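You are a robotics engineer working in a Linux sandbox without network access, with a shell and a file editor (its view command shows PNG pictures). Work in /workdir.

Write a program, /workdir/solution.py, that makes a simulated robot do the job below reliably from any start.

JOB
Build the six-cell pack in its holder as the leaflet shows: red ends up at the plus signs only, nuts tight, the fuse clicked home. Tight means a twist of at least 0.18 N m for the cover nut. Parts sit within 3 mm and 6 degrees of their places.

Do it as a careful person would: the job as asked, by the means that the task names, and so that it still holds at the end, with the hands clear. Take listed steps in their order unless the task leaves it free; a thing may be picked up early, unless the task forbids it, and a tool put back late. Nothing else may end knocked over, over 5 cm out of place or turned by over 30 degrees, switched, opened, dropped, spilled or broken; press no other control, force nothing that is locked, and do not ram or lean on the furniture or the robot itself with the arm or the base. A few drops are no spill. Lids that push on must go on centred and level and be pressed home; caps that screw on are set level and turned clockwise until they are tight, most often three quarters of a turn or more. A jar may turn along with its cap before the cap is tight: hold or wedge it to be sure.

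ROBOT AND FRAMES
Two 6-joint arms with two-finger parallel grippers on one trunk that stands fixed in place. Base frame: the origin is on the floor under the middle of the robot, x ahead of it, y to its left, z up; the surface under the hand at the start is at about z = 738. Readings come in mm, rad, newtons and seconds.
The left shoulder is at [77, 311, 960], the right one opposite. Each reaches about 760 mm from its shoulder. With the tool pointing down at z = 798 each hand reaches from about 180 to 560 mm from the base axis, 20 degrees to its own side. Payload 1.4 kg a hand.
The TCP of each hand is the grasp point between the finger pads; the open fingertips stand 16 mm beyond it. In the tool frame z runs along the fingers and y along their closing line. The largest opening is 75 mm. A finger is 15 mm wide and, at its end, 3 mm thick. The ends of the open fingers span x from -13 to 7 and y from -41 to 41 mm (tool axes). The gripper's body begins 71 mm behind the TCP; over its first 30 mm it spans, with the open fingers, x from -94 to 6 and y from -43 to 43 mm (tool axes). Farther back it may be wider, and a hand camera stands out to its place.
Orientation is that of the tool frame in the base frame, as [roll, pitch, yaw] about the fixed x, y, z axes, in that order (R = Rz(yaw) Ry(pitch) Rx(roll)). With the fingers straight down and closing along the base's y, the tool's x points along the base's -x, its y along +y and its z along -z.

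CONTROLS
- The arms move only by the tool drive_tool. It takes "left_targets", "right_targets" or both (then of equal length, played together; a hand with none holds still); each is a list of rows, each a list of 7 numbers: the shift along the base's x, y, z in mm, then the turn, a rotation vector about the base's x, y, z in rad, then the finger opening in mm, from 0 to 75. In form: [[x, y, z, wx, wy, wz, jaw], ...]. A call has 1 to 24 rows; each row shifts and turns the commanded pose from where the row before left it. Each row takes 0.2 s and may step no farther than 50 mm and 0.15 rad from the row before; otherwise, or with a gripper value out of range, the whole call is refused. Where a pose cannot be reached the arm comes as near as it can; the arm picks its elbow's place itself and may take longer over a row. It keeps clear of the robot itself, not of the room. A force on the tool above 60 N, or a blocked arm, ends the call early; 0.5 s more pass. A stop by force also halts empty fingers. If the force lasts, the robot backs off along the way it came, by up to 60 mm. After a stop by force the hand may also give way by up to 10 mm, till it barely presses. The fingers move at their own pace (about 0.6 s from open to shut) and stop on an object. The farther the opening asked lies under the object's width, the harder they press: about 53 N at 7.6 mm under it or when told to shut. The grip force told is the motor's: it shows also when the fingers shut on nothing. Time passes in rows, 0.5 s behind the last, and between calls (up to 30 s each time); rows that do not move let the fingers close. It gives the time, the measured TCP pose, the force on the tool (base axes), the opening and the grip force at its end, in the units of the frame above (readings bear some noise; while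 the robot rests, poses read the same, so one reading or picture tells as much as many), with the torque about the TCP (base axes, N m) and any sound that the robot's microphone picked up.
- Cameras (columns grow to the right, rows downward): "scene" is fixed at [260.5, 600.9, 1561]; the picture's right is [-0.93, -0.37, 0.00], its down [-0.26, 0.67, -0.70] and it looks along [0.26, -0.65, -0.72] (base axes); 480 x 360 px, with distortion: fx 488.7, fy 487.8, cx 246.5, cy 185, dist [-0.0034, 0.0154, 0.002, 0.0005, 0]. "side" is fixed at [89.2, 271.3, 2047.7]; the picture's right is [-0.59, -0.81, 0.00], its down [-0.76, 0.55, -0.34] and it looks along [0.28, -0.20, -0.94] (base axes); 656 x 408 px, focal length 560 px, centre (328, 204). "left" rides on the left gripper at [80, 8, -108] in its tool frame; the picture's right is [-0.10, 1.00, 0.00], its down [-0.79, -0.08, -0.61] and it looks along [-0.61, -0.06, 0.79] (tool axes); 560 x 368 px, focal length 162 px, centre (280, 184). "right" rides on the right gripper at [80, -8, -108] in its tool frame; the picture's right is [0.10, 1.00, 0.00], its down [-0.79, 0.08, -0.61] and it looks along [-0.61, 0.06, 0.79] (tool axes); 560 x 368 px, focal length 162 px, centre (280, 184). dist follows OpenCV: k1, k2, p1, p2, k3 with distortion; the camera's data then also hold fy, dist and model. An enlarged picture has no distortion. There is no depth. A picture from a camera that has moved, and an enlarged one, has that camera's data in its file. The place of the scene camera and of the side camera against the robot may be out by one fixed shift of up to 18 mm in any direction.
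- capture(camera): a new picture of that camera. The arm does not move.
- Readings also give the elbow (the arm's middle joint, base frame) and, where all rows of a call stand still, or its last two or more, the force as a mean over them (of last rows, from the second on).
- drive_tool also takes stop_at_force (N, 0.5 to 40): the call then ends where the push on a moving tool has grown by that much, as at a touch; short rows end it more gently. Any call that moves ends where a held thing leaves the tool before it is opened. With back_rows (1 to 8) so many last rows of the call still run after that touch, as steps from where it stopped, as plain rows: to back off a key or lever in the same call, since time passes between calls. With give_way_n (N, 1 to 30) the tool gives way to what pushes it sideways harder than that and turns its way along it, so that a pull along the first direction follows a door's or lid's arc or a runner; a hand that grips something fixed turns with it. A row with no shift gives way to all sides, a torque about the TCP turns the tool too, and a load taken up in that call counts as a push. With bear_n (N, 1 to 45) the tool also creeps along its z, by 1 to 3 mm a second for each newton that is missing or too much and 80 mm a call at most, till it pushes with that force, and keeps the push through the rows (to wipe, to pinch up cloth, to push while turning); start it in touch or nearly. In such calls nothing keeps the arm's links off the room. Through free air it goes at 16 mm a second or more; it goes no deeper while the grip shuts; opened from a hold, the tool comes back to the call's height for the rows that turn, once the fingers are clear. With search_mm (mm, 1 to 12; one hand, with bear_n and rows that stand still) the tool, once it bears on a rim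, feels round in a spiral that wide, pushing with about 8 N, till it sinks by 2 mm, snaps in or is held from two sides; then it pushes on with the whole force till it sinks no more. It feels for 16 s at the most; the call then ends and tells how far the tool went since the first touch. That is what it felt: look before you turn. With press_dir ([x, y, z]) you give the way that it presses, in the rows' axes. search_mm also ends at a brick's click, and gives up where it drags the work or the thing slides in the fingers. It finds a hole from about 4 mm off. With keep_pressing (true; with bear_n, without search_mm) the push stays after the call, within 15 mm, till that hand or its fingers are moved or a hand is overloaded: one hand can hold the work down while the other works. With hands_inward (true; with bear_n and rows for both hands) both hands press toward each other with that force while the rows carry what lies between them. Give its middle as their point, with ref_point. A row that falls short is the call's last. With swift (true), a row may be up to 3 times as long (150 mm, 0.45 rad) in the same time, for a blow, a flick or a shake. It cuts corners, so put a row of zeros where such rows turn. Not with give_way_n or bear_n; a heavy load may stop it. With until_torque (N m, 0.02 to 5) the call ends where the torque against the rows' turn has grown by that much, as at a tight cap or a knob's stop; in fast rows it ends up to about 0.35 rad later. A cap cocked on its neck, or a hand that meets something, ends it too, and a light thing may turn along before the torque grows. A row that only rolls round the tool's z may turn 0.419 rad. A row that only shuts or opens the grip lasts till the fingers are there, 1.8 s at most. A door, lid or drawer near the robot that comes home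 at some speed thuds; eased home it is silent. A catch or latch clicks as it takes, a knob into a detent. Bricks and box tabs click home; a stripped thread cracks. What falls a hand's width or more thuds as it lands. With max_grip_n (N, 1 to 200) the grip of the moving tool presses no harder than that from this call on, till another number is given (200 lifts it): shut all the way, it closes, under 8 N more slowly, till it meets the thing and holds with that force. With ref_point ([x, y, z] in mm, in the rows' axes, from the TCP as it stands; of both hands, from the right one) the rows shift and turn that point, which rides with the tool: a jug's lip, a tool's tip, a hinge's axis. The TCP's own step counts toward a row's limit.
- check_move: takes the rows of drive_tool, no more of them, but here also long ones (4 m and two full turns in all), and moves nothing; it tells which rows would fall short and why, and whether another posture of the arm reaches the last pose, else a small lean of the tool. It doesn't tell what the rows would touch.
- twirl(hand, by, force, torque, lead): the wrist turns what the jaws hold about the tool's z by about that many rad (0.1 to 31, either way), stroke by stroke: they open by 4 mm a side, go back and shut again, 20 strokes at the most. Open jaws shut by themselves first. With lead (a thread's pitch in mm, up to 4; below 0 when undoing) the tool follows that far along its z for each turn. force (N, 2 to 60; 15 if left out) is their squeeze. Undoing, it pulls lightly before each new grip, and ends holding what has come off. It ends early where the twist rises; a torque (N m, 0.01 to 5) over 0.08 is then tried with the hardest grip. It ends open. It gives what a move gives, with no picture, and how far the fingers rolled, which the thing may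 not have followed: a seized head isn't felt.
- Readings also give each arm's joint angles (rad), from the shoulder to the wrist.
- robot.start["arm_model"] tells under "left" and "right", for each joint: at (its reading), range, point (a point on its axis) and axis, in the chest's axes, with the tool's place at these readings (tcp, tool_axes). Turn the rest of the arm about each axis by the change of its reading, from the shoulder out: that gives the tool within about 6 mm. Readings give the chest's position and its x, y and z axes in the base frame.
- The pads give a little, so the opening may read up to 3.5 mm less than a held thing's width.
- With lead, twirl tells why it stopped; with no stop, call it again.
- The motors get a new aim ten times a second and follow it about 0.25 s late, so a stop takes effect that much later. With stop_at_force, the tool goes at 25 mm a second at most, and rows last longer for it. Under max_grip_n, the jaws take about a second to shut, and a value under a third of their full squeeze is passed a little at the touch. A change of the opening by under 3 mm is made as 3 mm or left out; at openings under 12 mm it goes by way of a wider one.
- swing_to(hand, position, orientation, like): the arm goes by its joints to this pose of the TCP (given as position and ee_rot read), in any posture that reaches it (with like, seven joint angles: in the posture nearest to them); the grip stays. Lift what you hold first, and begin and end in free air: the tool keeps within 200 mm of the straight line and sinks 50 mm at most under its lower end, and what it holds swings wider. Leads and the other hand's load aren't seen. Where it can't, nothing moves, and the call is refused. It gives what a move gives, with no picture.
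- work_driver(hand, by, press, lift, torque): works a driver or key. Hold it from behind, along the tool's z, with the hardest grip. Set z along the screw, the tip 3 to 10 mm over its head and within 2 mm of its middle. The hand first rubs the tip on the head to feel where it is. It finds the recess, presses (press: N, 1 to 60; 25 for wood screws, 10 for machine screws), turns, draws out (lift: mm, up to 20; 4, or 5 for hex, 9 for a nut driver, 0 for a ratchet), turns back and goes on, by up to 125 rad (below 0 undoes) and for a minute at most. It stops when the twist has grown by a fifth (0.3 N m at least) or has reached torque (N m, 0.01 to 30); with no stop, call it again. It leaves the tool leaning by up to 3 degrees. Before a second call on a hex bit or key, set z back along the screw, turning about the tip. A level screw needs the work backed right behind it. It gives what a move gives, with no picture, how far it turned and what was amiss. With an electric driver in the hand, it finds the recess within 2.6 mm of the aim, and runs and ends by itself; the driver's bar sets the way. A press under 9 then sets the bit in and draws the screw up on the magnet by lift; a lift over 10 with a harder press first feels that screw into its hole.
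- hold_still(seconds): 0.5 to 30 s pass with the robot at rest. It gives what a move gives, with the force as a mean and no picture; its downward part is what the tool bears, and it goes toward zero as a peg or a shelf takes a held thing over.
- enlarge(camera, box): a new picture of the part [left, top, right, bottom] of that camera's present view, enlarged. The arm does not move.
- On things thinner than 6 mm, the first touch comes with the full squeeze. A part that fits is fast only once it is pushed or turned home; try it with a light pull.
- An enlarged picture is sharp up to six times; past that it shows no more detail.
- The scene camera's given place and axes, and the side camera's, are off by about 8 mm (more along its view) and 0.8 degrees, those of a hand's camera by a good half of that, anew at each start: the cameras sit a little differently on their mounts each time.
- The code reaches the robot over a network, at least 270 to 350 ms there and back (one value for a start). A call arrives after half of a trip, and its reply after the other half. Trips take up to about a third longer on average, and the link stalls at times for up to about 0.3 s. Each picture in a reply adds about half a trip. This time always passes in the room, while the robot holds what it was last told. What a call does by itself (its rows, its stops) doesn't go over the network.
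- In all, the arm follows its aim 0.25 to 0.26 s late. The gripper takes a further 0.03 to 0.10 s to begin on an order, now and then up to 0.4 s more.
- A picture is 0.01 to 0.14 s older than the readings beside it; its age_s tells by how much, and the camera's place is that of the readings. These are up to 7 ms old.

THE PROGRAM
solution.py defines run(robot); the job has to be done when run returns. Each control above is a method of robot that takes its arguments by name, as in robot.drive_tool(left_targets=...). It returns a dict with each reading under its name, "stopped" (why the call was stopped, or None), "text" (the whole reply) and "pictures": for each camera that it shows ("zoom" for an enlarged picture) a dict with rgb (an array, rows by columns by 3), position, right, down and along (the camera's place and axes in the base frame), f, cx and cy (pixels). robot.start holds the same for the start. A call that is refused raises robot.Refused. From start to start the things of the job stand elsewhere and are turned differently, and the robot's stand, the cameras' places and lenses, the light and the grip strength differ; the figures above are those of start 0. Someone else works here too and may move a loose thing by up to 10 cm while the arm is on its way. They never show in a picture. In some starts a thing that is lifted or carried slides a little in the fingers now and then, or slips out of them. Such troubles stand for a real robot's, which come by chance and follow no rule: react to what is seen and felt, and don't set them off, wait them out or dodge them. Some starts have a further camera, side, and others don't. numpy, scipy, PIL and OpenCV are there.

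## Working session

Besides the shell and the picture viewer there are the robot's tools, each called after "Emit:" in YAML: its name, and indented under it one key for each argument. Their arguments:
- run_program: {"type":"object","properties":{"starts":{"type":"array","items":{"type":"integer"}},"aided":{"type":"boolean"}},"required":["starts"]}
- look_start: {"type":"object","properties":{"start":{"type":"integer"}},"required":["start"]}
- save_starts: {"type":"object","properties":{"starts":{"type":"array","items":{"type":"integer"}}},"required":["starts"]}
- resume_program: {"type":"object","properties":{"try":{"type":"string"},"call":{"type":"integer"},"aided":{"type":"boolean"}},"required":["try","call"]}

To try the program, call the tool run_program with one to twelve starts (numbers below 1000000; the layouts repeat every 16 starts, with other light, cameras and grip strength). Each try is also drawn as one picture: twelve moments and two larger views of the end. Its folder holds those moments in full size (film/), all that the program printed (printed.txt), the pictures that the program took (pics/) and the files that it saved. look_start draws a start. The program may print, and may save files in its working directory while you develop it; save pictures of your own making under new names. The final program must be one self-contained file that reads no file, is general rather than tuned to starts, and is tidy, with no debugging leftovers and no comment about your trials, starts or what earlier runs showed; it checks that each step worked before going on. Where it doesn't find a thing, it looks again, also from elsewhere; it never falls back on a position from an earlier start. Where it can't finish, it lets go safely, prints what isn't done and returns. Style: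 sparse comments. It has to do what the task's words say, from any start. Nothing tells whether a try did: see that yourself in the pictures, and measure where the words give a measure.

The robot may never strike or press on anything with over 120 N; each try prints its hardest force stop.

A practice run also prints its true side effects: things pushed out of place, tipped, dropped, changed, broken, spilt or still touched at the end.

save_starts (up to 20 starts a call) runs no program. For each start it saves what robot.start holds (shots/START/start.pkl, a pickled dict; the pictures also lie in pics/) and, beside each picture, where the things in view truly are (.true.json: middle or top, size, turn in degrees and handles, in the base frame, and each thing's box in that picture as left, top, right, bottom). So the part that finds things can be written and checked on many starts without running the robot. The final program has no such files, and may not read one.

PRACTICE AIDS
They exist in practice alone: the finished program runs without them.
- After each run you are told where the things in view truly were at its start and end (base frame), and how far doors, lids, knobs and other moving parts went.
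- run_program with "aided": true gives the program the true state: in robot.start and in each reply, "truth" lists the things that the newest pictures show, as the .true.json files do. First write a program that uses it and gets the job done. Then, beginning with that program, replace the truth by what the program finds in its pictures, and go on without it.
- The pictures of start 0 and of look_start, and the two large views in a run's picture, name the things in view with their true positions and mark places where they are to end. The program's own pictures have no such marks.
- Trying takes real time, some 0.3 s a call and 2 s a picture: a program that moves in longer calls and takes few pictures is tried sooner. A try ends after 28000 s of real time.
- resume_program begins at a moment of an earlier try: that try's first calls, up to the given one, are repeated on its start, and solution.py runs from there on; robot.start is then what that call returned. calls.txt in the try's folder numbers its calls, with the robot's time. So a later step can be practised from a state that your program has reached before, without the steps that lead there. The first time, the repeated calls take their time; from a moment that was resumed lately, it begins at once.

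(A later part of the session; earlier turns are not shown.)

```bash
cd /workdir; cat src/e_plan.py src/f_scene.py
```

```text
# ------------------------------------------------------ clearance and grasps

class Hull:
    """Convex pieces that stand for a body when clearances are reckoned."""

    def __init__(self, solids, step=4.0):
        most = max(len(s.offsets) for s in solids)
        self.normals = np.array([np.resize(s.normals, (most, 3)) for s in solids])
        self.offsets = np.array([np.resize(s.offsets, most) for s in solids])
        self.middles, self.radii = np.array([s.middle for s in solids]), np.array([s.radius for s in solids])
        points = []
        for s in solids:
            faces = abs(s.corners @ s.normals.T - s.offsets) < 1e-3
            for i, j in itertools.combinations(range(len(s.corners)), 2):
                if (faces[i] & faces[j]).sum() > 1:
                    points.append(np.linspace(s.corners[i], s.corners[j], int(norm(s.corners[i] - s.corners[j]) / step) + 2))
        self.points = np.unique(np.vstack(points).round(1), axis=0)
        self.middle = self.points.mean(0)
        self.radius = norm(self.points - self.middle, axis=1).max()

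    def distance(self, points, within):
        points = points[norm(points - self.middle, axis=1) < self.radius + within]
        if not len(points):
            return within
        near = (norm(points.mean(0) - self.middles, axis=1) < self.radii + within + norm(np.ptp(points, axis=0)))
        planes = points @ self.normals[near].reshape(-1, 3).T - self.offsets[near].ravel()
        return planes.reshape(len(points), near.sum(), self.offsets.shape[1]).max(2).min(initial=within)

    def gap(self, T, other, at, within=25.0):
        M = inv(at) @ T
        if norm(apply(M, self.middle) - other.middle) > self.radius + other.radius + within:
            return within
        return min(other.distance(apply(M, self.points), within), self.distance(apply(inv(M), other.points), within))


def slab(low, high):
    return Solid(list(itertools.product(*zip(low, high))), "table")


def prism(x, y, r, z0, z1):
    a = (np.arange(8) + 0.5) * np.pi / 4
    return Solid([(x + 1.04 * r * np.cos(t), y + 1.04 * r * np.sin(t), z) for t in a for z in (z0, z1)], "table")


@functools.cache
def finger_hull(opening):
    return Hull(fingers(opening), 3)


def wrist_hull():
    stalk = Solid([(x, y, z + h) for x, z in ((-20, -160), (80, -108)) for y in (-12, 12) for h in (-10, 10)], "table")
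    return Hull([slab((-96, -64, -101), (8, 64, -58)), prism(-44, 0, 40, -170, -101), prism(-44, 0, 62, -270, -150),
                 slab((63, -24, -125), (97, 24, -91)), stalk], 8)


WRIST = wrist_hull()
TILTS = rad(np.arange(-35, 71, 5))
PINCH = np.array([-1.5, 0, 8.5])
TIP_CORNERS = np.array([(x, y, 16) for x in (-5.5, 5.5) for y in (-1, 1)])


def resting(height, roll=0):
    return pose(EZ * height, rot(EX * rad(roll)))


class Kind:
    """cue: the colour it is noticed by. faces: how it may rest on the table. turns: the yaws that leave it looking the same.

    grips: (closing axis, middle, width) in its own frame. weight: in newtons.
    """

    def __init__(self, name, shape, solids, cue="warm", faces=(np.eye(4),), turns=1, grips=(), weight=0.0):
        self.name, self.shape, self.hull, self.cue, self.faces = name, shape, Hull(solids), cue, faces
        self.turns = [flat((0, 0, 0), k * 2 * np.pi / turns) for k in range(turns)]
        self.round, self.grips, self.weight = turns > 2, grips, weight


PLUS, MINUS = (Kind(name, shape, [prism(0, 0, CELL_R, 0, CELL_H)], "cool", [resting(0), resting(CELL_R, 90)], 24,
                    [(EX, EZ * (CELL_H - 5.5), 2 * CELL_R)], 0.65)
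               for name, shape in (("red-up cell", PLUS_CELL), ("red-down cell", MINUS_CELL)))
COVER_NUT = Kind("nut", NUT, [prism(0, 0, 9, 0, NUT_H)], "warm", [resting(0), resting(8.6, 90)], 24, [(EX, EZ * 8, 18)])
CONTACT_BOARD = Kind("contact board", BOARD, [slab((-51, -24.5, 0), (51, 24.5, 8))], "cool",
                     grips=[(EY, EZ * 5, BOARD_W)], weight=0.2)
PACK_COVER = Kind("cover", COVER, [slab((-55, -29, 0), (55, 29, COVER_H)), slab((-16.4, -5, 0), (16.4, 5, COVER_H + SOCKET_H))],
                  "dark", [resting(0), resting(29, 90)], 2,
                  [(EY, EZ * (COVER_H - 12), 58), (EX, EZ * (COVER_H + 8), 32.7), (EY, EZ * (COVER_H + 8), 10.5)], 0.3)
PLUG_FUSE = Kind("fuse", FUSE, [slab((-14.5, -4.5, 0), (14.5, 4.5, 20.2)), slab((-11.7, -0.5, -11.5), (11.7, 0.5, 0))],
                 "warm", [resting(4.5, 90), resting(18.5)], 2, [(EX, EZ * 13, 29)])
PACK_HOLDER = Kind("holder", HOLDER, [slab((-80, -55, -PLATE), (80, 55, 1)), slab((-60.5, -35.6, 0), (60.5, 35.6, 9.2))])
CELL_CASE = Kind("case", CASE, [slab((-55, -30, 0), (64, 30, DECK)), *(prism(POST * s, 0, 2.4, DECK, POST_TOP) for s in BOTH)])
PACK = Kind("holder with its case", HOLDER + CASE, [slab((-80, -55, -PLATE), (80, 55, 1))], faces=[resting(PLATE)])
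CELL_RACK = Kind("cell block", CELL_BLOCK, [slab((-112, -26, 0), (112, 26, 26))], turns=2)
FUSE_RACK = Kind("fuse block", FUSE_BLOCK, [slab((-28, -23, 0), (28, 23, 7)), slab((-18.4, -7.2, 7), (18.4, 7.2, 18.5))],
                 faces=[resting(0), resting(18.5, 180)], turns=2)


class Thing:
    def __init__(self, kind, T):
        self.kind, self.T = kind, T

    @property
    def corners(self):
        return apply(self.T, corners_of(self.kind.shape))

    @property
    def middle(self):
        return apply(self.T, self.kind.hull.middle)

    @property
    def upright(self):
        return self.T[2, 2] > 0.8

    @property
    def alike(self):
        """The poses that it may just as well be said to have."""
        return [self.T @ S for S in self.kind.turns] if self.kind.round and self.upright else [self.T]


def clearance(T, opening, things, table):
    """The room (mm) round the fingers, and round the rest of the hand, at this pose."""
    tips = finger_hull(round(opening))
    return (min((tips.gap(T, t.kind.hull, t.T) for t in things), default=25.0),
            min([apply(T, WRIST.points)[:, 2].min() - table, *(WRIST.gap(T, t.kind.hull, t.T) for t in things)]))


def comfort(hand, T, opening, things, table):
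    """How well a pose suits an arm: 1 is easy, under 0 won't do."""
    free = leeway(hand, T)
    if free < 0.06 or (free := min(free, leeway(hand, shifted(T, 50 * EZ)) + 0.03)) < 0.06:
        return -1.0
    q = joints(hand, T)
    tips, rest = clearance(T, opening, things, table)
    marks = np.array([(free - 0.06) / 0.3, (q[2] - 0.6) / 0.6, (tips - 0.5) / 5, (rest - 4) / 16])
    if marks.min() < 0:
        return -1.0
    return 0.3 + min(1.0, marks.min()) + 0.05 * np.minimum(marks, 1).sum() - 0.08 * (abs(q[4] - np.pi / 2) + abs(T[2, 0] + 0.4))


def grasps(thing):
    """(width, tool pose in the thing's frame) for each way to pinch it with the fingertips clear of the table."""
    kind, up = thing.kind, thing.T[2, :3]
    level = max(kind.faces, key=lambda face: abs(face[2, :3] @ up))[:3, :3]
    level = level if level[2] @ up > 0 else level @ rot(EZ * np.pi)
    floor = (kind.hull.points @ up).min() + 1
    for (axis, middle, width), sign, tilt in itertools.product(kind.grips, BOTH[len(thing.alike) > 1:], TILTS):
        if abs(level[2] @ axis) < 0.5:
            G = pose(R=level.T) @ tool((0, 0, 0), heading(sign * level @ axis) - np.pi / 2, tilt)
            G = shifted(G, middle - apply(G, PINCH))
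            yield width, shifted(G, up * max(0.0, floor - (apply(G, TIP_CORNERS * (1, width / 2 + 6, 1)) @ up).min()))


def beads(hand, T):
    """An arm as a string of balls, the fingertips first: middles and radii."""
    frames = links(hand, joints(hand, T))
    elbow, wrist = frames[2][:3, 3], frames[3][:3, 3]
    middles = np.vstack([apply(T, [(-5, 0, -15), (80, 0, -108), (-35, 0, -80), (-44, 0, -170)]),
                         np.linspace(wrist, elbow, 5)])
    return middles, np.array([45, 30, 75, 60, 55, 50, 50, 50, 60])


def apart(a, b):
    return (norm(a[0][:, None] - b[0], axis=2) - a[1][:, None] - b[1]).min()


def vantage(watcher, worker, T, target, whole):
    """A pose from which one hand's camera sees what the other hand does at T, and the whole work; or None."""
    middles, radii = busy = beads(worker.hand, T)
    own_ray, best = unit(target - apply(T, worker.eye[:3, 3])), (-np.inf, None)
    for far, rise, bearing in itertools.product((230, 280, 340), rad((25, 38)), rad(np.arange(-120, 121, 10))):
        ray = rot(EZ * bearing) @ rot(EY * rise) @ EX
        along = np.clip((target - middles[1:]) @ ray, 0, far)
        open_view = (norm(target - np.outer(along, ray) - middles[1:], axis=1) - radii[1:]).min()
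        across = abs(np.sin(bearing - heading(own_ray)))
        worth = 2 * min(across, 1.5 - across) - far / 300 + min(open_view, 30) / 30
        for aside, tilt in itertools.product(rad((0, -20, 20, -35, 35)), rad((35, 45, 25, 55, 15))):
            if worth < best[0]:
                break
            P = tool((0, 0, 0), bearing + aside, tilt)
            P = shifted(P, target - far * ray - apply(P, watcher.eye[:3, 3]))
            view = View(watcher.lens, P @ watcher.eye)
            cut = 1 - view.inside(view.project(whole)).mean()
            _, down, ahead = ray @ view.T[:3, :3]
            if (worth - cut > best[0] and -0.7 * ahead < down < -0.2 * ahead and P[2, 3] > target[2] + 45
                    and leeway(watcher.hand, P) > 0.15 and joints(watcher.hand, P)[2] > 0.7
                    and apart(beads(watcher.hand, P), busy) > 45):
                best = worth - cut, P
    return best[1]


# ------------------------------------------------------------ finding things

AREA = np.array([(190, -520), (735, 520)])
STOCK = {CELL_RACK: 1, CONTACT_BOARD: 1, PLUS: 3, MINUS: 3, PACK_COVER: 1, FUSE_RACK: 1, PLUG_FUSE: 1, COVER_NUT: 2}
CUES = {"warm": (4.5, 0, -4.5), "cool": (-5, 5, 0), "dark": (-1.6, -1.6, -1.6)}
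OTHER_WAY_UP = {PLUS: MINUS, MINUS: PLUS}


def on_table(T, shift, height, lean, turn):
    """Covariance of the pose of a thing that rests on something."""
    return spread((shift, shift, height), (lean, lean, turn), T, flat(T[:3, 3]))


class Scene:
    """What lies where. The pack's parts are in built, the holder and the case first; all else is loose."""

    def __init__(self):
        self.built, self.loose, self.table = [], [], 738.0

    def rest(self, *things):
        return [t for t in self.built + self.loose if t not in things]

    def scenery(self, view, middle, *things, skew=np.eye(4)):
        """The other bodies that may hide a place, or lie behind it."""
        near = [t for t in self.rest(*things) if norm(t.middle - middle) < 120 + t.kind.hull.radius]
        return [(fingers(view.arm.width), view.tool, 1.5), *((t.kind.shape, skew @ t.T, 0.0) for t in near)]

    def patches(self, view, cue):
        """(pixel, radius in mm) of each patch of this colour that no known thing explains, the largest first."""
        mask = (view.shades @ np.float32(CUES[cue]) > 1).astype(np.uint8)
        for shape, T in [(fingers(view.arm.width), view.tool), *((t.kind.shape, t.T) for t in self.rest())]:
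            for corners in (apply(T, solid.corners) for solid in shape):
                if apply(inv(view.T), corners)[:, 2].min() > 10:
                    outline = cv2.convexHull(np.int32(view.project(corners).round()))
                    cv2.polylines(cv2.fillConvexPoly(mask, outline, 0), [outline], True, 0, 7)
        _, _, stats, middles = cv2.connectedComponentsWithStats(cv2.morphologyEx(mask, cv2.MORPH_OPEN, np.ones((3, 3))))
        places = view.on_level(middles[1:], self.table + 15)
        radii = np.sqrt(stats[1:, 4] / np.pi) * apply(inv(view.T), places)[:, 2] / view.f[0]
        near = ((places[:, :2] > AREA[0] - 40) & (places[:, :2] < AREA[1] + 40)).all(1)
        return sorted(zip(middles[1:][near], radii[near]), key=lambda patch: -patch[1])

    def tell_apart(self, views, thing):
        """Turns a thing end for end where the colours say so. True if it did."""
        if thing.kind in OTHER_WAY_UP:
            twin = Thing(OTHER_WAY_UP[thing.kind], thing.T)
        elif len(thing.kind.turns) == 1:
            twin = Thing(thing.kind, thing.T @ flat((0, 0, 0), np.pi))
        else:
            return False
        own, other = (sum(agreement(view, t.kind.shape, t.T, self.scenery(view, t.middle, thing)) for view in views)
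                      for t in (thing, twin))
        if other > own:
            thing.kind, thing.T = twin.kind, twin.T
        return other > own

    def proof(self, views, thing):
        """How well the views bear a thing out, 0 to 1. Its pose is taken from the one that shows it best."""
        kind, seen = thing.kind, []
        for view in views:
            others = self.scenery(view, thing.middle, thing)
            fit = locate(view, kind.shape, [thing.T], on_table(thing.T, 6, 2, 0.5, 1), 10, others, 2)
            seen.append((fit.count * (0.3 + 0.7 * agreement(view, kind.shape, fit.T, others)), fit))
        count, best = max(seen, key=FIRST)
        thing.T = best.T
        taken = any(t.kind.hull.distance(apply(inv(t.T), [thing.middle]), 1) < 0 for t in self.rest(thing))
        if count < 20 or taken or (thing.middle[:2] != np.clip(thing.middle[:2], *AREA)).any():
            return 0.0
        return sum(map(FIRST, seen)) / sum(fit.expected for _, fit in seen)

    def trials(self, views, view, kind, uv, radius):
        """(how sure, thing) for each face on which a thing that shows as this patch may rest."""
        size = kind.hull.radius
        for face in kind.faces if 0.12 * size < radius < 1.4 * size else ():
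            middle = apply(face, kind.hull.middle)
            at = view.on_level(uv, self.table + middle[2])
            period = 360 / len(kind.turns) if abs(face[2, 2]) > 0.9 else 360
            guesses = [flat(at, yaw) @ pose(-middle) @ face for yaw in rad(np.arange(0, period, 10 if size > 50 else 15))]
            cov = on_table(face, size, *{PACK: (20, 4), PLUG_FUSE: (4, 15)}.get(kind, (2, 0.5)), 8 if period > 15 else 0.1)
            others = self.scenery(view, at)
            fit = locate(view, kind.shape, guesses, cov, 3 + 0.6 * size, others, 2 + len(guesses) // 8)
            if fit.score > 0.35:
                thing = Thing(kind, refine([view], kind.shape, fit.T, cov, others, (5, 2.5)).T)
                self.tell_apart(views, thing)
                yield self.proof(views, thing) - (face is not kind.faces[0]) * 1.8 / size, thing

    def search(self, views, kind, level):
        """Gives the things of this kind that the views show and that are not yet known."""
        for view in views:
            tried = []
            while fresh := [p for p in self.patches(view, kind.cue) if all(norm(p[0] - uv) > 2 for uv in tried)]:
                for uv, radius in fresh:
                    tried.append(uv)
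                    sure, thing = max(self.trials(views, view, kind, uv, radius), key=FIRST, default=(0, None))
                    if sure > level:
                        yield thing
                        break

    def lacking(self, kind):
        kinds = {kind, OTHER_WAY_UP.get(kind, kind)}
        return max(0, sum(map(STOCK.get, kinds)) - sum(t.kind in kinds for t in self.rest()))

    def search_rack(self, views, rack):
        for T in sorted((rack.T @ pose((36 * i - 90, 0, 6)) for i in range(6)), key=lambda T: T[0, 3]):
            if self.lacking(PLUS) and all(norm(t.T[:3, 3] - T[:3, 3]) > 15 for t in self.rest(rack)):
                cells = [Thing(kind, T) for kind in (PLUS, MINUS)]
                sure, cell = max(((self.proof(views, cell), cell) for cell in cells), key=FIRST)
                if sure > 0.5 and norm(cell.T[:3, 3] - T[:3, 3]) < 12:
                    self.loose.append(cell)

    def take_stock(self, views):
        for level, kind in itertools.product((0.62, 0.52), STOCK):
            for thing in itertools.islice(self.search(views, kind, level), self.lacking(kind)):
                self.loose.append(thing)
            for rack in [t for t in self.loose if t.kind is kind is CELL_RACK]:
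                self.search_rack(views, rack)
        for cell in self.loose:
            if cell.kind in OTHER_WAY_UP and not cell.upright and sum(t.kind is cell.kind for t in self.rest()) > 3:
                cell.kind, cell.T = OTHER_WAY_UP[cell.kind], cell.T @ pose(EZ * CELL_H, rot(EY * np.pi))

    def anchor(self, view, skew, cov, slack, extra=()):
        """Where the view shows the pack, as a shift from where it is known to be, and the covariance at the case.

        The case has play in the holder, and the cover on the case, so their places are brought up to date.
        """
        case = self.built[1]
        for i, thing in enumerate(self.built):
            if thing.kind not in (PACK_HOLDER, CELL_CASE, PACK_COVER):
                continue
            play = spread((0.6, 0.6, 0.05), (0.05, 0.05, 0.5)) * (1 if thing is case else 0.3 * bool(i))
            unsure, guess = carried(cov, thing.T, case.T) + play, skew @ thing.T
            fit = locate(view, thing.kind.shape, [guess], unsure, slack,
                         [*self.scenery(view, thing.middle, thing, skew=skew), *extra], 1 if slack < 4 else 3)
            if fit.good:
                moved = thing.T @ twist(play @ np.linalg.solve(unsure, untwist(inv(guess) @ fit.T)))
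                move = flat((*moved[:2, 3], thing.T[2, 3]), heading(moved[:3, 0])) @ inv(thing.T)
                for above in self.built[i:] if thing is case else [thing]:
                    above.T = move @ above.T
                skew, cov, slack = fit.T @ inv(thing.T), carried(fit.cov(unsure), case.T, thing.T), min(slack, 3)
        return skew, cov
```

```bash
cd /workdir; cat src/g_bench.py src/h_job.py; cat dev/spy.py dev/build.py dev/see.py
```

```text
# ------------------------------------------------------ looking and handling

PARK = {hand: tool((250, 400 * s, 950), rad(10 * s), 0) for hand, s in SIDE.items()}
LOOKOUTS = [{hand: tool((x, y * s, 1060), rad(yaw * s), rad(tilt)) for hand, s in SIDE.items()}
            for x, y, yaw, tilt in ((300, 230, -10, 20), (430, 330, -35, 15), (440, 160, 5, 10))]
SPARE = 11.0

Plan = collections.namedtuple("Plan", "ease arm width start goal grasp")


def around(points, margin):
    return np.vstack([points + margin * d for d in (*np.eye(3), *-np.eye(3))])


class Bench(Scene):
    """The moves that are the same for every part."""

    def __init__(self, robot):
        super().__init__()
        self.robot, self.arms = robot, [Arm(robot, hand) for hand in SIDE]

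    def other(self, arm):
        return self.arms[arm is self.arms[0]]

    def cross(self, arm, T):
        """Up, across and down again."""
        load = np.vstack([WRIST.points, TIP_CORNERS, *([apply(arm.hold, arm.held.kind.hull.points)] if arm.held else [])])

        def raised(P):
            lifts = np.linspace(max(0, self.table + 150 - apply(P, load)[:, 2].min()), 0, 8)
            return next((L for h in lifts if leeway(arm.hand, L := shifted(P, EZ * h)) > 0.03), P)

        A, B = raised(arm.goal), raised(T)
        arm.play(glide(arm.goal, A, 25) + [raised(P) for P in sweep(arm.hand, A, B, 36)] + glide(B, T, 25))

    def park(self, arm):
        if norm(arm.goal - PARK[arm.hand]) > 40:
            self.cross(arm, PARK[arm.hand])

    def travel(self, arm, T):
        self.park(self.other(arm))
        self.cross(arm, T)

    def overlook(self, lookout):
        for arm in sorted(self.arms, key=lambda a: a.goal[1, 3] * SIDE[a.hand]):
            self.cross(arm, lookout[arm.hand])
            arm.grip(75)
        return [arm.panorama() for arm in self.arms]

    def survey(self, views=None):
        """Finds all loose things, from further lookouts while any is lacking."""
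        views = views or self.overlook(LOOKOUTS[0])
        self.loose = [thing for thing in self.loose if self.proof(views, thing) > 0.6]
        self.take_stock(views)
        for lookout in LOOKOUTS[1:]:
            if any(map(self.lacking, STOCK)):
                self.take_stock(self.overlook(lookout))

    def get_bearings(self):
        """Finds the holder, learns the arms' errors on it, and finds the parts."""
        self.built, self.loose, calibration = [], [], Calibration(self.arms)
        for lookout in LOOKOUTS:
            views = self.overlook(lookout)
            for view in views:
                if pack := next(self.search([view], PACK, 0.6), None):
                    calibration.add(view, refine([view], PACK.shape, pack.T, spread(10, 3), self.scenery(view, pack.middle)))
            if calibration.holder is not None:
                break
        else:
            raise Setback("the holder is nowhere to be seen")
        for arm in self.arms:
            self.calibrate(arm, calibration)
        self.built = [Thing(PACK_HOLDER, calibration.holder), Thing(CELL_CASE, calibration.holder)]
        self.table = calibration.holder[2, 3] - PLATE
        self.survey([view.arm.view(view.picture) for view in views])

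    def calibrate(self, arm, calibration):
        arm.grip(30)
        view = arm.look(apply(arm.T, [(0, -25, 25), (0, 25, 25), (10, 0, -25), (-30, 0, -10)]))
        fit = locate(view, fingers(arm.width), [view.tool], spread(5, 0.6, view.tool, view.T), 14)
        if not fit.good:
            raise Setback(f"the {arm.hand} camera does not show the fingers")
        calibration.add(view, fit, on_hand=True)
        arm.jaw, side, sightings = 75.0, SIDE[arm.hand], 0
        for back, up, yaw, tilt in (150, 170, 0, 20), (30, 150, 35, 40), (20, 140, 80, 35), (130, 150, -50, 5), (30, 150, -35, 40):
            middle = calibration.holder[:3, 3]
            ahead = unit((middle - (60, 300 * side, 0)) * (1, 1, 0))
            poses = (tool(middle - (back + more) * ahead + up * EZ, heading(ahead) + rad(yaw * side) * (1 - more / 300), rad(tilt))
                     for more in range(0, 200, 20))
            if (T := next((P for P in poses if leeway(arm.hand, P) > 0.15), None)) is not None:
                self.travel(arm, T)
                view, fit = arm.look(apply(calibration.holder, corners_of(PACK.shape)), 12), Fit(calibration.holder)
                for slack in 25, 8:
                    cov = spread(8, 3, fit.T, view.tool) + spread(5, 1)
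                    fit = locate(view, PACK.shape, [fit.T], cov, slack, self.scenery(view, middle))
                if fit.score > 0.65:
                    calibration.add(view, fit)
                    sightings += 1
        if sightings < 2:
            raise Setback(f"the {arm.hand} camera does not show the holder")

    def ease(self, thing, arm, width, T):
        return comfort(arm.hand, T, width + SPARE, self.rest(thing), self.table)

    def endings(self, thing, goals):
        """Every grasp with which an arm can hold the thing at one of the goals."""
        plans = [max((Plan(self.ease(thing, arm, width, T @ G), arm, width, None, T, G) for T in goals), key=FIRST)
                 for arm in self.arms for width, G in grasps(thing)]
        return [p for p in plans if p.ease > 0]

    def join(self, thing, endings):
        """The best of these grasps for the thing where it lies, or None."""
        best = None
        for plan in sorted(endings, key=FIRST, reverse=True):
            if best and plan.ease + 0.2 * (plan.ease + 1.5) < best.ease:
                break
            for T in thing.alike:
                here = self.ease(thing, plan.arm, plan.width, T @ plan.grasp)
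                ease = min(here, plan.ease) + 0.2 * (here + plan.ease)
                if here > 0 and (best is None or ease > best.ease):
                    best = plan._replace(ease=ease, start=T)
        return best

    def stopover(self, thing, goals):
        """A plan that sets the thing down where it can be taken up again for one of the goals, or None."""
        kind, best = thing.kind, None
        trial = Thing(kind, kind.faces[0])
        takings, endings, onward = self.endings(thing, thing.alike), self.endings(trial, goals), []
        for x, y, yaw in itertools.product(range(290, 500, 50), range(-300, 301, 60), range(0, 1 if kind.round else 360, 30)):
            trial.T = flat((x, y, self.table), rad(yaw)) @ kind.faces[0]
            if all(kind.hull.gap(trial.T, t.kind.hull, t.T, 31) > 30 for t in self.rest()):
                onward.append(self.join(trial, endings))
        for second in sorted(filter(None, onward), key=FIRST, reverse=True)[:120]:
            if best and second.ease < best.ease + 0.02:
                break
            trial.T = second.start
            first = self.join(trial, takings)
            if first and (best is None or first.ease > best.ease):
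                best = first._replace(ease=min(first.ease, second.ease), start=first.goal, goal=first.start)
        return best

    def sight(self, arm, thing, slack):
        """Looks closely at a loose thing."""
        kind, view = thing.kind, arm.look(around(thing.corners, slack))
        cov = on_table(thing.T, slack, 2.5, 4 if kind is PLUG_FUSE else 0.5, 0.1 if len(thing.alike) > 1 else 0.5 * slack)
        fit = locate(view, kind.shape, [thing.T], cov, slack, self.scenery(view, thing.middle, thing))
        if not fit.good:
            self.loose.remove(thing)
            self.loose += itertools.islice(self.search([view], kind, 0.55), 1)
            raise Setback(f"the {kind.name} is not as it was seen")
        thing.T = fit.T
        if self.tell_apart([view], thing):
            raise Setback(f"the {kind.name} is the other way round")

    def sight_held(self, arm, slack):
        """Brings the held thing's pose in the fingers up to date."""
        thing = arm.held
        arm.check_grip()
        view = arm.look(around(apply(arm.T @ arm.hold, corners_of(thing.kind.shape)), slack))
        pinch = view.tool @ pose(PINCH)
        guesses = [turned(view.tool @ arm.hold, pinch[:3, 1] * rad(a), pinch[:3, 3]) for a in (0, -8, 8, -16, 16)]
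        fit = locate(view, thing.kind.shape, guesses, spread((slack, 1, slack), (1.5, 5, 1.5), guesses[0], pinch), 1.5 * slack,
                     self.scenery(view, pinch[:3, 3], thing))
        if not fit.good:
            raise Setback(f"the {thing.kind.name} is not in the fingers as it was taken")
        arm.hold = inv(view.tool) @ fit.T

    def pick(self, thing, plan):
        arm, G = plan.arm, plan.grasp
        thing.T, arm.jaw = plan.start, min(75.0, plan.width + SPARE)
        over = EZ * (thing.corners[:, 2].max() + 12 - apply(thing.T @ G, TIP_CORNERS)[:, 2].min())
        self.travel(arm, shifted(thing.T @ G, over + 30 * EZ))
        self.sight(arm, thing, 14)
        arm.move(shifted(thing.T @ G, over), 10)
        arm.trim()
        self.sight(arm, thing, 4)
        arm.move(thing.T @ G, 8)
        arm.trim(1.2)
        arm.held, arm.hold = thing, inv(arm.T) @ thing.T
        arm.grip(0)
        if abs(arm.width + 1.5 - plan.width) > 3.5:
            arm.let_go(SPARE)
            raise Setback(f"the fingers missed the {thing.kind.name}")
        arm.shift(40 * EZ, 10)
        self.sight_held(arm, 4)

    def set_down(self, arm, T):
        self.travel(arm, shifted(T @ inv(arm.hold), 30 * EZ))
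        with contextlib.suppress(Setback):
            self.sight_held(arm, 4)
        arm.move(shifted(T @ inv(arm.hold), 8 * EZ), 8)
        arm.trim()
        arm.shift(-10 * EZ, 4)
        arm.check_grip()
        arm.held.T = T
        arm.let_go(SPARE)

    def fetch(self, kind, goals):
        """Picks up a part so that it can go to one of the goals, after setting it down elsewhere if need be."""
        for again in True, True, False:
            things = [t for t in self.loose if t.kind is kind]
            if not things:
                raise Setback(f"no {kind.name} is to be seen")
            ways = [(plan.ease, t, plan) for t in things if (plan := self.join(t, self.endings(t, goals)))]
            ease, thing, plan = max(ways, key=FIRST, default=(0, things[0], None))
            detour = again and ease < 0.7 and self.stopover(thing, goals)
            if detour and detour.ease > ease + 0.3:
                self.pick(thing, detour)
                self.set_down(detour.arm, detour.goal)
            elif plan:
                self.pick(thing, plan)
                return plan
        raise Setback(f"no hand can take the {kind.name} as it lies")


# ------------------------------------------------------------------ the job

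BOARD_SEAT, COVER_SEAT = 74.4, 30.7
LID = COVER_SEAT + COVER_H
FUSE_SEAT = LID + SOCKET_H

# Heights of a part's origin over the plate: where it is clear of all, where it enters, where it is let go.
# play: how far off it may be as it enters. ends: how far from its middle it enters.
Way = collections.namedtuple("Way", "clear mouth stop play ends")
WAYS = {PLUS: Way(86, DECK, 18, 2.5, 0), MINUS: Way(86, DECK, 18, 2.5, 0),
        CONTACT_BOARD: Way(110, POST_TOP, BOARD_SEAT, 1, POST), PACK_COVER: Way(112, POST_TOP - 52, COVER_SEAT, 1, POST),
        COVER_NUT: Way(108, POST_TOP, 90, 1.5, 0), PLUG_FUSE: Way(122, FUSE_SEAT + 11.5, FUSE_SEAT + 4, 1, 10)}


class Gauge:
    """Measures where the held part is against the pack, with the worker's camera and perhaps the other hand's."""

    def __init__(self, scene, seat, arm, *watchers):
        self.scene, self.seat, self.arm, self.drift = scene, seat, arm, np.eye(4)
        self.skews = {eye: (np.eye(4), spread(6, 0.6)) for eye in (*watchers, arm)}
        self.read(8, afresh=True)

    def views(self, eye, afresh):
        part, (holder, case) = self.arm.held, self.scene.built[:2]
        small = part.kind.hull.radius < 25
        if afresh or not small:
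            yield eye.look(np.vstack([part.corners, holder.corners, case.corners]), 4)
        if small:
            yield eye.look(around(np.vstack([part.corners, Thing(part.kind, case.T @ self.seat).corners]), 8))

    def read(self, slack=3, afresh=False):
        """Sets pose, the part's pose in the case's frame."""
        arm, part, case = self.arm, self.arm.held, self.scene.built[1]
        arm.check_grip()
        part.T = self.drift @ arm.T @ arm.hold
        estimates = [(inv(case.T) @ part.T, spread(slack, slack))]
        for eye, (skew, cov) in self.skews.items():
            hand = [] if eye is arm else [(fingers(arm.width), skew @ part.T @ inv(arm.hold), 1.5)]
            cov = cov + (spread(1.5, 0.2) if eye is arm else spread(0.3, 0.05))
            for view in self.views(eye, afresh):
                guess = view.tool @ arm.hold if eye is arm else skew @ part.T
                skew, cov = self.scene.anchor(view, skew, cov, slack, hand)
            others = self.scene.scenery(view, part.middle, part, skew=skew) + hand
            for reach in slack, 12:
                fit = locate(view, part.kind.shape, [guess], spread(reach, (reach, reach, 0.1 if part.kind.round else reach)),
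                             reach, others, 1 if reach < 4 else 3)
                if fit.good:
                    unsure = fit.cov(spread(10, 5)) + carried(cov, fit.T, skew @ case.T)
                    estimates.append((inv(skew @ case.T) @ fit.T, unsure + spread(0.15, 0.1) + along(view, fit.T)))
                    arm.hold = inv(view.tool) @ fit.T if eye is arm else arm.hold
                    break
        if len(estimates) == 1:
            raise Setback(f"the {part.kind.name} is not to be seen in the fingers")
        self.pose = blend(estimates)
        part.T = case.T @ self.pose
        self.drift = part.T @ inv(arm.T @ arm.hold)


def along(view, T):
    """Covariance for how poorly one picture tells a distance."""
    ray = np.r_[apply(inv(T), view.T[:3, 3]), 0, 0, 0]
    return 0.005**2 * np.outer(ray, ray)


class Job(Bench):
    def __init__(self, robot):
        super().__init__(robot)
        self.home = None

    @property
    def case(self):
        return self.built[1]

    def skew(self, arm):
        """How far this arm's reckoning is off at the pack."""
        view = arm.look(np.vstack([t.corners for t in self.built]), 4)
        return self.anchor(view, np.eye(4), spread(5, 0.6), 7)[0]

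    def rise(self, arm, thing, slack=6):
        """Measures a part that sits in the pack, and gives its height over the plate."""
        skew = self.skew(arm)
        view = arm.look(around(apply(skew, thing.corners), slack))
        fit = locate(view, thing.kind.shape, [skew @ thing.T], spread((0.5, 0.5, slack), (1, 1, 0.5)), slack,
                     self.scenery(view, thing.middle, thing, skew=skew))
        off = (inv(skew @ thing.T) @ fit.T)[:3, 3]
        if not fit.good or norm(off[:2]) > 3:
            raise Setback(f"the {thing.kind.name} is not in its place")
        thing.T = shifted(thing.T, off[2] * EZ)
        return thing.T[2, 3] - self.case.T[2, 3]

    def feed(self, gauge, way, aside):
        """Lowers the held part into its place in small steps, by sight. False if it sticks."""
        arm, part, push, last = gauge.arm, gauge.arm.held, 0.0, np.inf
        wiggles = [2.5, 4.0]
        for _ in range(24):
            height = gauge.pose[2, 3] + way.ends * abs(gauge.pose[2, 0])
            over, off = height - way.mouth, norm((gauge.pose - gauge.seat)[:2, 3] - aside)
            if height < way.stop + 2:
                return off < 3.5
            drop = np.clip(0.6 * over + 0.5, 0.5, 20)
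            if over < -2.5:
                drop = min(height - way.stop, 14)
            elif over < 2.5 * way.play and off < way.play - 1:
                drop = min(height - way.stop, 18)
            if over < 1 and height > last - 0.4:
                push, drop = push + 0.4, 0.5
            elif over < -2.5:
                push = min(push, 0.4)
            last = height
            if arm.T[2, 3] - arm.goal[2, 3] > 14 or push > 1.3 and not wiggles:
                break
            if push > 1.3:
                arm.wiggle(wiggles.pop(0))
            else:
                want = self.case.T @ pose((*(gauge.seat[:2, 3] + aside), gauge.pose[2, 3] - drop), gauge.seat[:3, :3])
                if part.kind.round:
                    want = pose(want[:3, 3], rot(between(part.T[:3, 2], EZ)) @ part.T[:3, :3])
                arm.move(want @ inv(part.T) @ arm.goal, 4, load=wrench(-push * EZ, part.T[:3, 3] - arm.T[:3, 3]))
            gauge.read()
        return False

    def insert(self, kind, x, y, z):
        """Fetches a part, feeds it into its place and lets go. Gives the arm, which is left over the part."""
        way = WAYS[kind]
        seat = pose((x, y, way.stop))
        plan = self.fetch(kind, [self.case.T @ seat @ S for S in kind.turns])
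        arm, part, seat = plan.arm, plan.arm.held, inv(self.case.T) @ plan.goal
        self.home = part.T
        self.travel(arm, shifted(plan.goal, EZ * (way.clear - way.stop)) @ inv(arm.hold))
        part.T, watchers = arm.goal @ arm.hold, []
        if way.play < 2:
            P = vantage(self.other(arm), arm, arm.goal, apply(self.case.T, (x, 0, 92)),
                        np.vstack([self.built[0].corners, apply(part.T, kind.hull.points[::20])]))
            if P is not None:
                watchers = [self.other(arm)]
                watchers[0].jaw = 75.0
                self.cross(watchers[0], P)
        arm.settle()
        gauge = Gauge(self, seat, arm, *watchers)
        for aside in np.array([(0, 0), (0, 0), (0.7, 0.7), (-0.7, -0.7), (0.7, -0.7), (-0.7, 0.7)]):
            if kind is PLUG_FUSE:
                aside = aside + (inv(self.case.T) @ self.part(PACK_COVER).T)[:2, 3]
            if self.feed(gauge, way, aside):
                break
            arm.shift(EZ * (arm.T[2, 3] - arm.goal[2, 3] + 8 + max(0, way.mouth - gauge.pose[2, 3])), 4, load=NO_LOAD)
            arm.settle()
            gauge.read(8)
        else:
            raise Setback(f"the {kind.name} does not go in")
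        arm.shift(0 * EZ, load=NO_LOAD)
        arm.let_go(SPARE - 2)
        part.T = self.case.T @ pose((x, y, z), seat[:3, :3])
        self.loose.remove(part)
        self.built.append(part)
        return arm

    def part(self, kind):
        return next(t for t in reversed(self.built) if t.kind is kind)
import pickle as _pk, time as _tm, sys as _sys, os as _os, traceback as _tb, builtins as _bi
np.set_printoptions(precision=2, suppress=True, linewidth=220)
_log=None; _n=[0,0]
def say(*a):
    print(*[round(float(x),2) if isinstance(x,(float,np.floating)) else x for x in a],file=_log,flush=True)
def print(*a,**k):
    if 'file' not in k: _bi.print('>>',*a,file=_log,flush=True)
    _bi.print(*a,**k)
def _who(depth=2,n=2):
    f=_sys._getframe(depth); out=[]
    while f and len(out)<n:
        if f.f_code.co_name not in('play','move','shift','zoom','look','<lambda>','_play','_locate','_zoom','<listcomp>','<genexpr>'): out.append(f.f_code.co_name)
        f=f.f_back
    return '<'.join(out)
def show(T): return f"{np.round(T[:3,3],1)} {np.round(np.degrees(Rotation.from_matrix(T[:3,:3]).as_euler('xyz')),1)}"
def showtool(T): return f"{np.round(T[:3,3],1)} y{np.degrees(heading(np.cross(T[:3,1],EZ))):.0f} t{np.degrees(np.arctan2(-T[2,0],-T[2,2])):.0f}"
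class _Robot:
    def __init__(s,r): s._r=r; s.start=r.start; s.Refused=r.Refused
    def __getattr__(s,name):
        f=getattr(s._r,name)
        def call(**k):
            _n[1]+=1; r=f(**k)
            if name=='drive_tool':
                with open('rows.pkl','ab') as o: _pk.dump((_n[1],k,{a:b for a,b in r.items() if a not in('pictures','truth')}),o)
            return r
        return call
_play0=Arm.play
def _play(self,path,jaws=None,loads=None,**o):
    ok=_play0(self,path,jaws,loads,**o); r=self.reply
    if abs(self.load).max()>0: o=dict(o,load=self.load)
    notes=[l for l in r['text'].split('\n') if l and not l.startswith(('time:','left_','right_','chest','left joints allow','right joints allow'))]
    say(f"#{_n[1]} {self.hand[0]} {_who()} n{len(path)} {showtool(path[-1])} miss{np.round(self.T[:3,3]-path[-1][:3,3],1)} F{np.round(self.read('contact_force')).astype(int)} M{np.round(self.read('torque'),2)} w{self.width}/{self.read('grip_force'):.0f}",o or '',*notes)
    return ok
Arm.play=_play
_zoom0=Arm.view
def _zoom(self,frame):
    v=_zoom0(self,frame); v.n=_n[1]
    if _sys._getframe(2).f_code.co_name=='panorama': return v
    _os.makedirs('v',exist_ok=True)
    cv2.imwrite(f'v/{v.n:04d}.png',v.rgb[:,:,::-1])
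    _pk.dump(dict(f=v.f[0],cx=v.centre[0]+.5,cy=v.centre[1]+.5,T=v.T,tool=v.tool,q=v.q,hand=self.hand,width=self.width,who=_who()),open(f'v/{v.n:04d}.pkl','wb'))
    return v
Arm.view=_zoom
def _name(shape):
    return next((k for k,x in globals().items() if x is shape),f'shape{len(shape)}')
_locate0=locate
def _locate(view,shape,guesses,cov,slack,others=(),keep=3):
    t=_tm.process_time(); f=_locate0(view,shape,guesses,cov,slack,others,keep); t=_tm.process_time()-t
    n=getattr(view,'n',0)
    say(f"  @{n} {_who(n=2)} {_name(shape)} s{f.score:.2f} n{f.count} {show(f.T)} moved{np.round(f.T[:3,3]-guesses[0][:3,3],1)} {t:.1f}s")
    if n:
        with open(f'v/{n:04d}.fits','ab') as o: _pk.dump(dict(shape=_name(shape),T=f.T,guesses=guesses,cov=cov,slack=slack,others=[(_name(s),T,g) for s,T,g in others],score=f.score),o)
    return f
locate=_locate
_run0=run
def run(robot):
    global _log
    _log=open('log.txt','w'); _pk.dump({a:b for a,b in robot.start.items() if a!='pictures'},open('start.pkl','wb')); t=_tm.time()
    try: _run0(_Robot(robot))
    except Exception:
        _tb.print_exc(file=_log); _bi.print(_tb.format_exc()[-600:])
    say('calls',_n[1],'real',_tm.time()-t,'cpu',_tm.process_time())
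"""build.py [main.py] : dev build (logging + optional replacement run); build.py final : the plain program"""
import glob,sys
text=''.join(open(f).read() for f in sorted(glob.glob('/workdir/src/[a-y]_*.py')))
if sys.argv[1:]!=['final']:
    for f in sys.argv[1:]: text+='\n\n'+open(f).read()
    text+='\n\n'+open('/workdir/dev/spy.py').read()
open('/workdir/solution.py','w').write(text)
compile(text,'solution.py','exec'); print(len(text.split('\n')),'lines')
"""see.py RUN cols scale n1 n2 ... : tiles the pictures of a run with their fits"""
from lib import *
def run_dir(r): return sorted(glob.glob(f'/workdir/runs/{r.replace(".","_start")}*'))[0]
def get(r,n):
    d=load(f'{run_dir(r)}/v/{n:04d}.pkl'); d['rgb']=cv2.imread(f'{run_dir(r)}/v/{n:04d}.png')[:,:,::-1].copy()
    v=View(d,d['T']); v.tool=d['tool']; v.d=d; v.fits=[]
    f=f'{run_dir(r)}/v/{n:04d}.fits'
    if os.path.exists(f):
        with open(f,'rb') as o:
            while True:
                try: v.fits.append(pickle.load(o))
                except EOFError: break
    def shp(s): return globals()[s] if s in globals() else fingers(d['width']) if s=='shape4' else HOLDER+CASE
    for x in v.fits: x['shape']=shp(x['shape']); x['others']=[(shp(s),T,g) for s,T,g in x['others']]
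    return v
if __name__=='__main__':
    os.path.exists('/workdir/out/a.png') and os.remove('/workdir/out/a.png')
    r,cols,k=sys.argv[1],int(sys.argv[2]),float(sys.argv[3]); ims=[]
    for n in sys.argv[4:]:
        plain=n.endswith('p'); v=get(r,int(n.rstrip('p'))); im=cv2.resize(v.rgb[:,:,::-1],None,fx=k,fy=k,interpolation=cv2.INTER_CUBIC)
        for x in ([] if plain else v.fits): im=overlay(v,[(x['shape'],x['T'])],k,x['others'],im)
        im=np.ascontiguousarray(im[::-1,::-1]); cv2.putText(im,n,(4,16),0,0.55,(0,255,255),1); ims.append(im)
    while len(ims)%cols: ims.append(0*ims[0])
    cv2.imwrite('/workdir/out/a.png',np.vstack([np.hstack(ims[i:i+cols]) for i in range(0,len(ims),cols)]))
```

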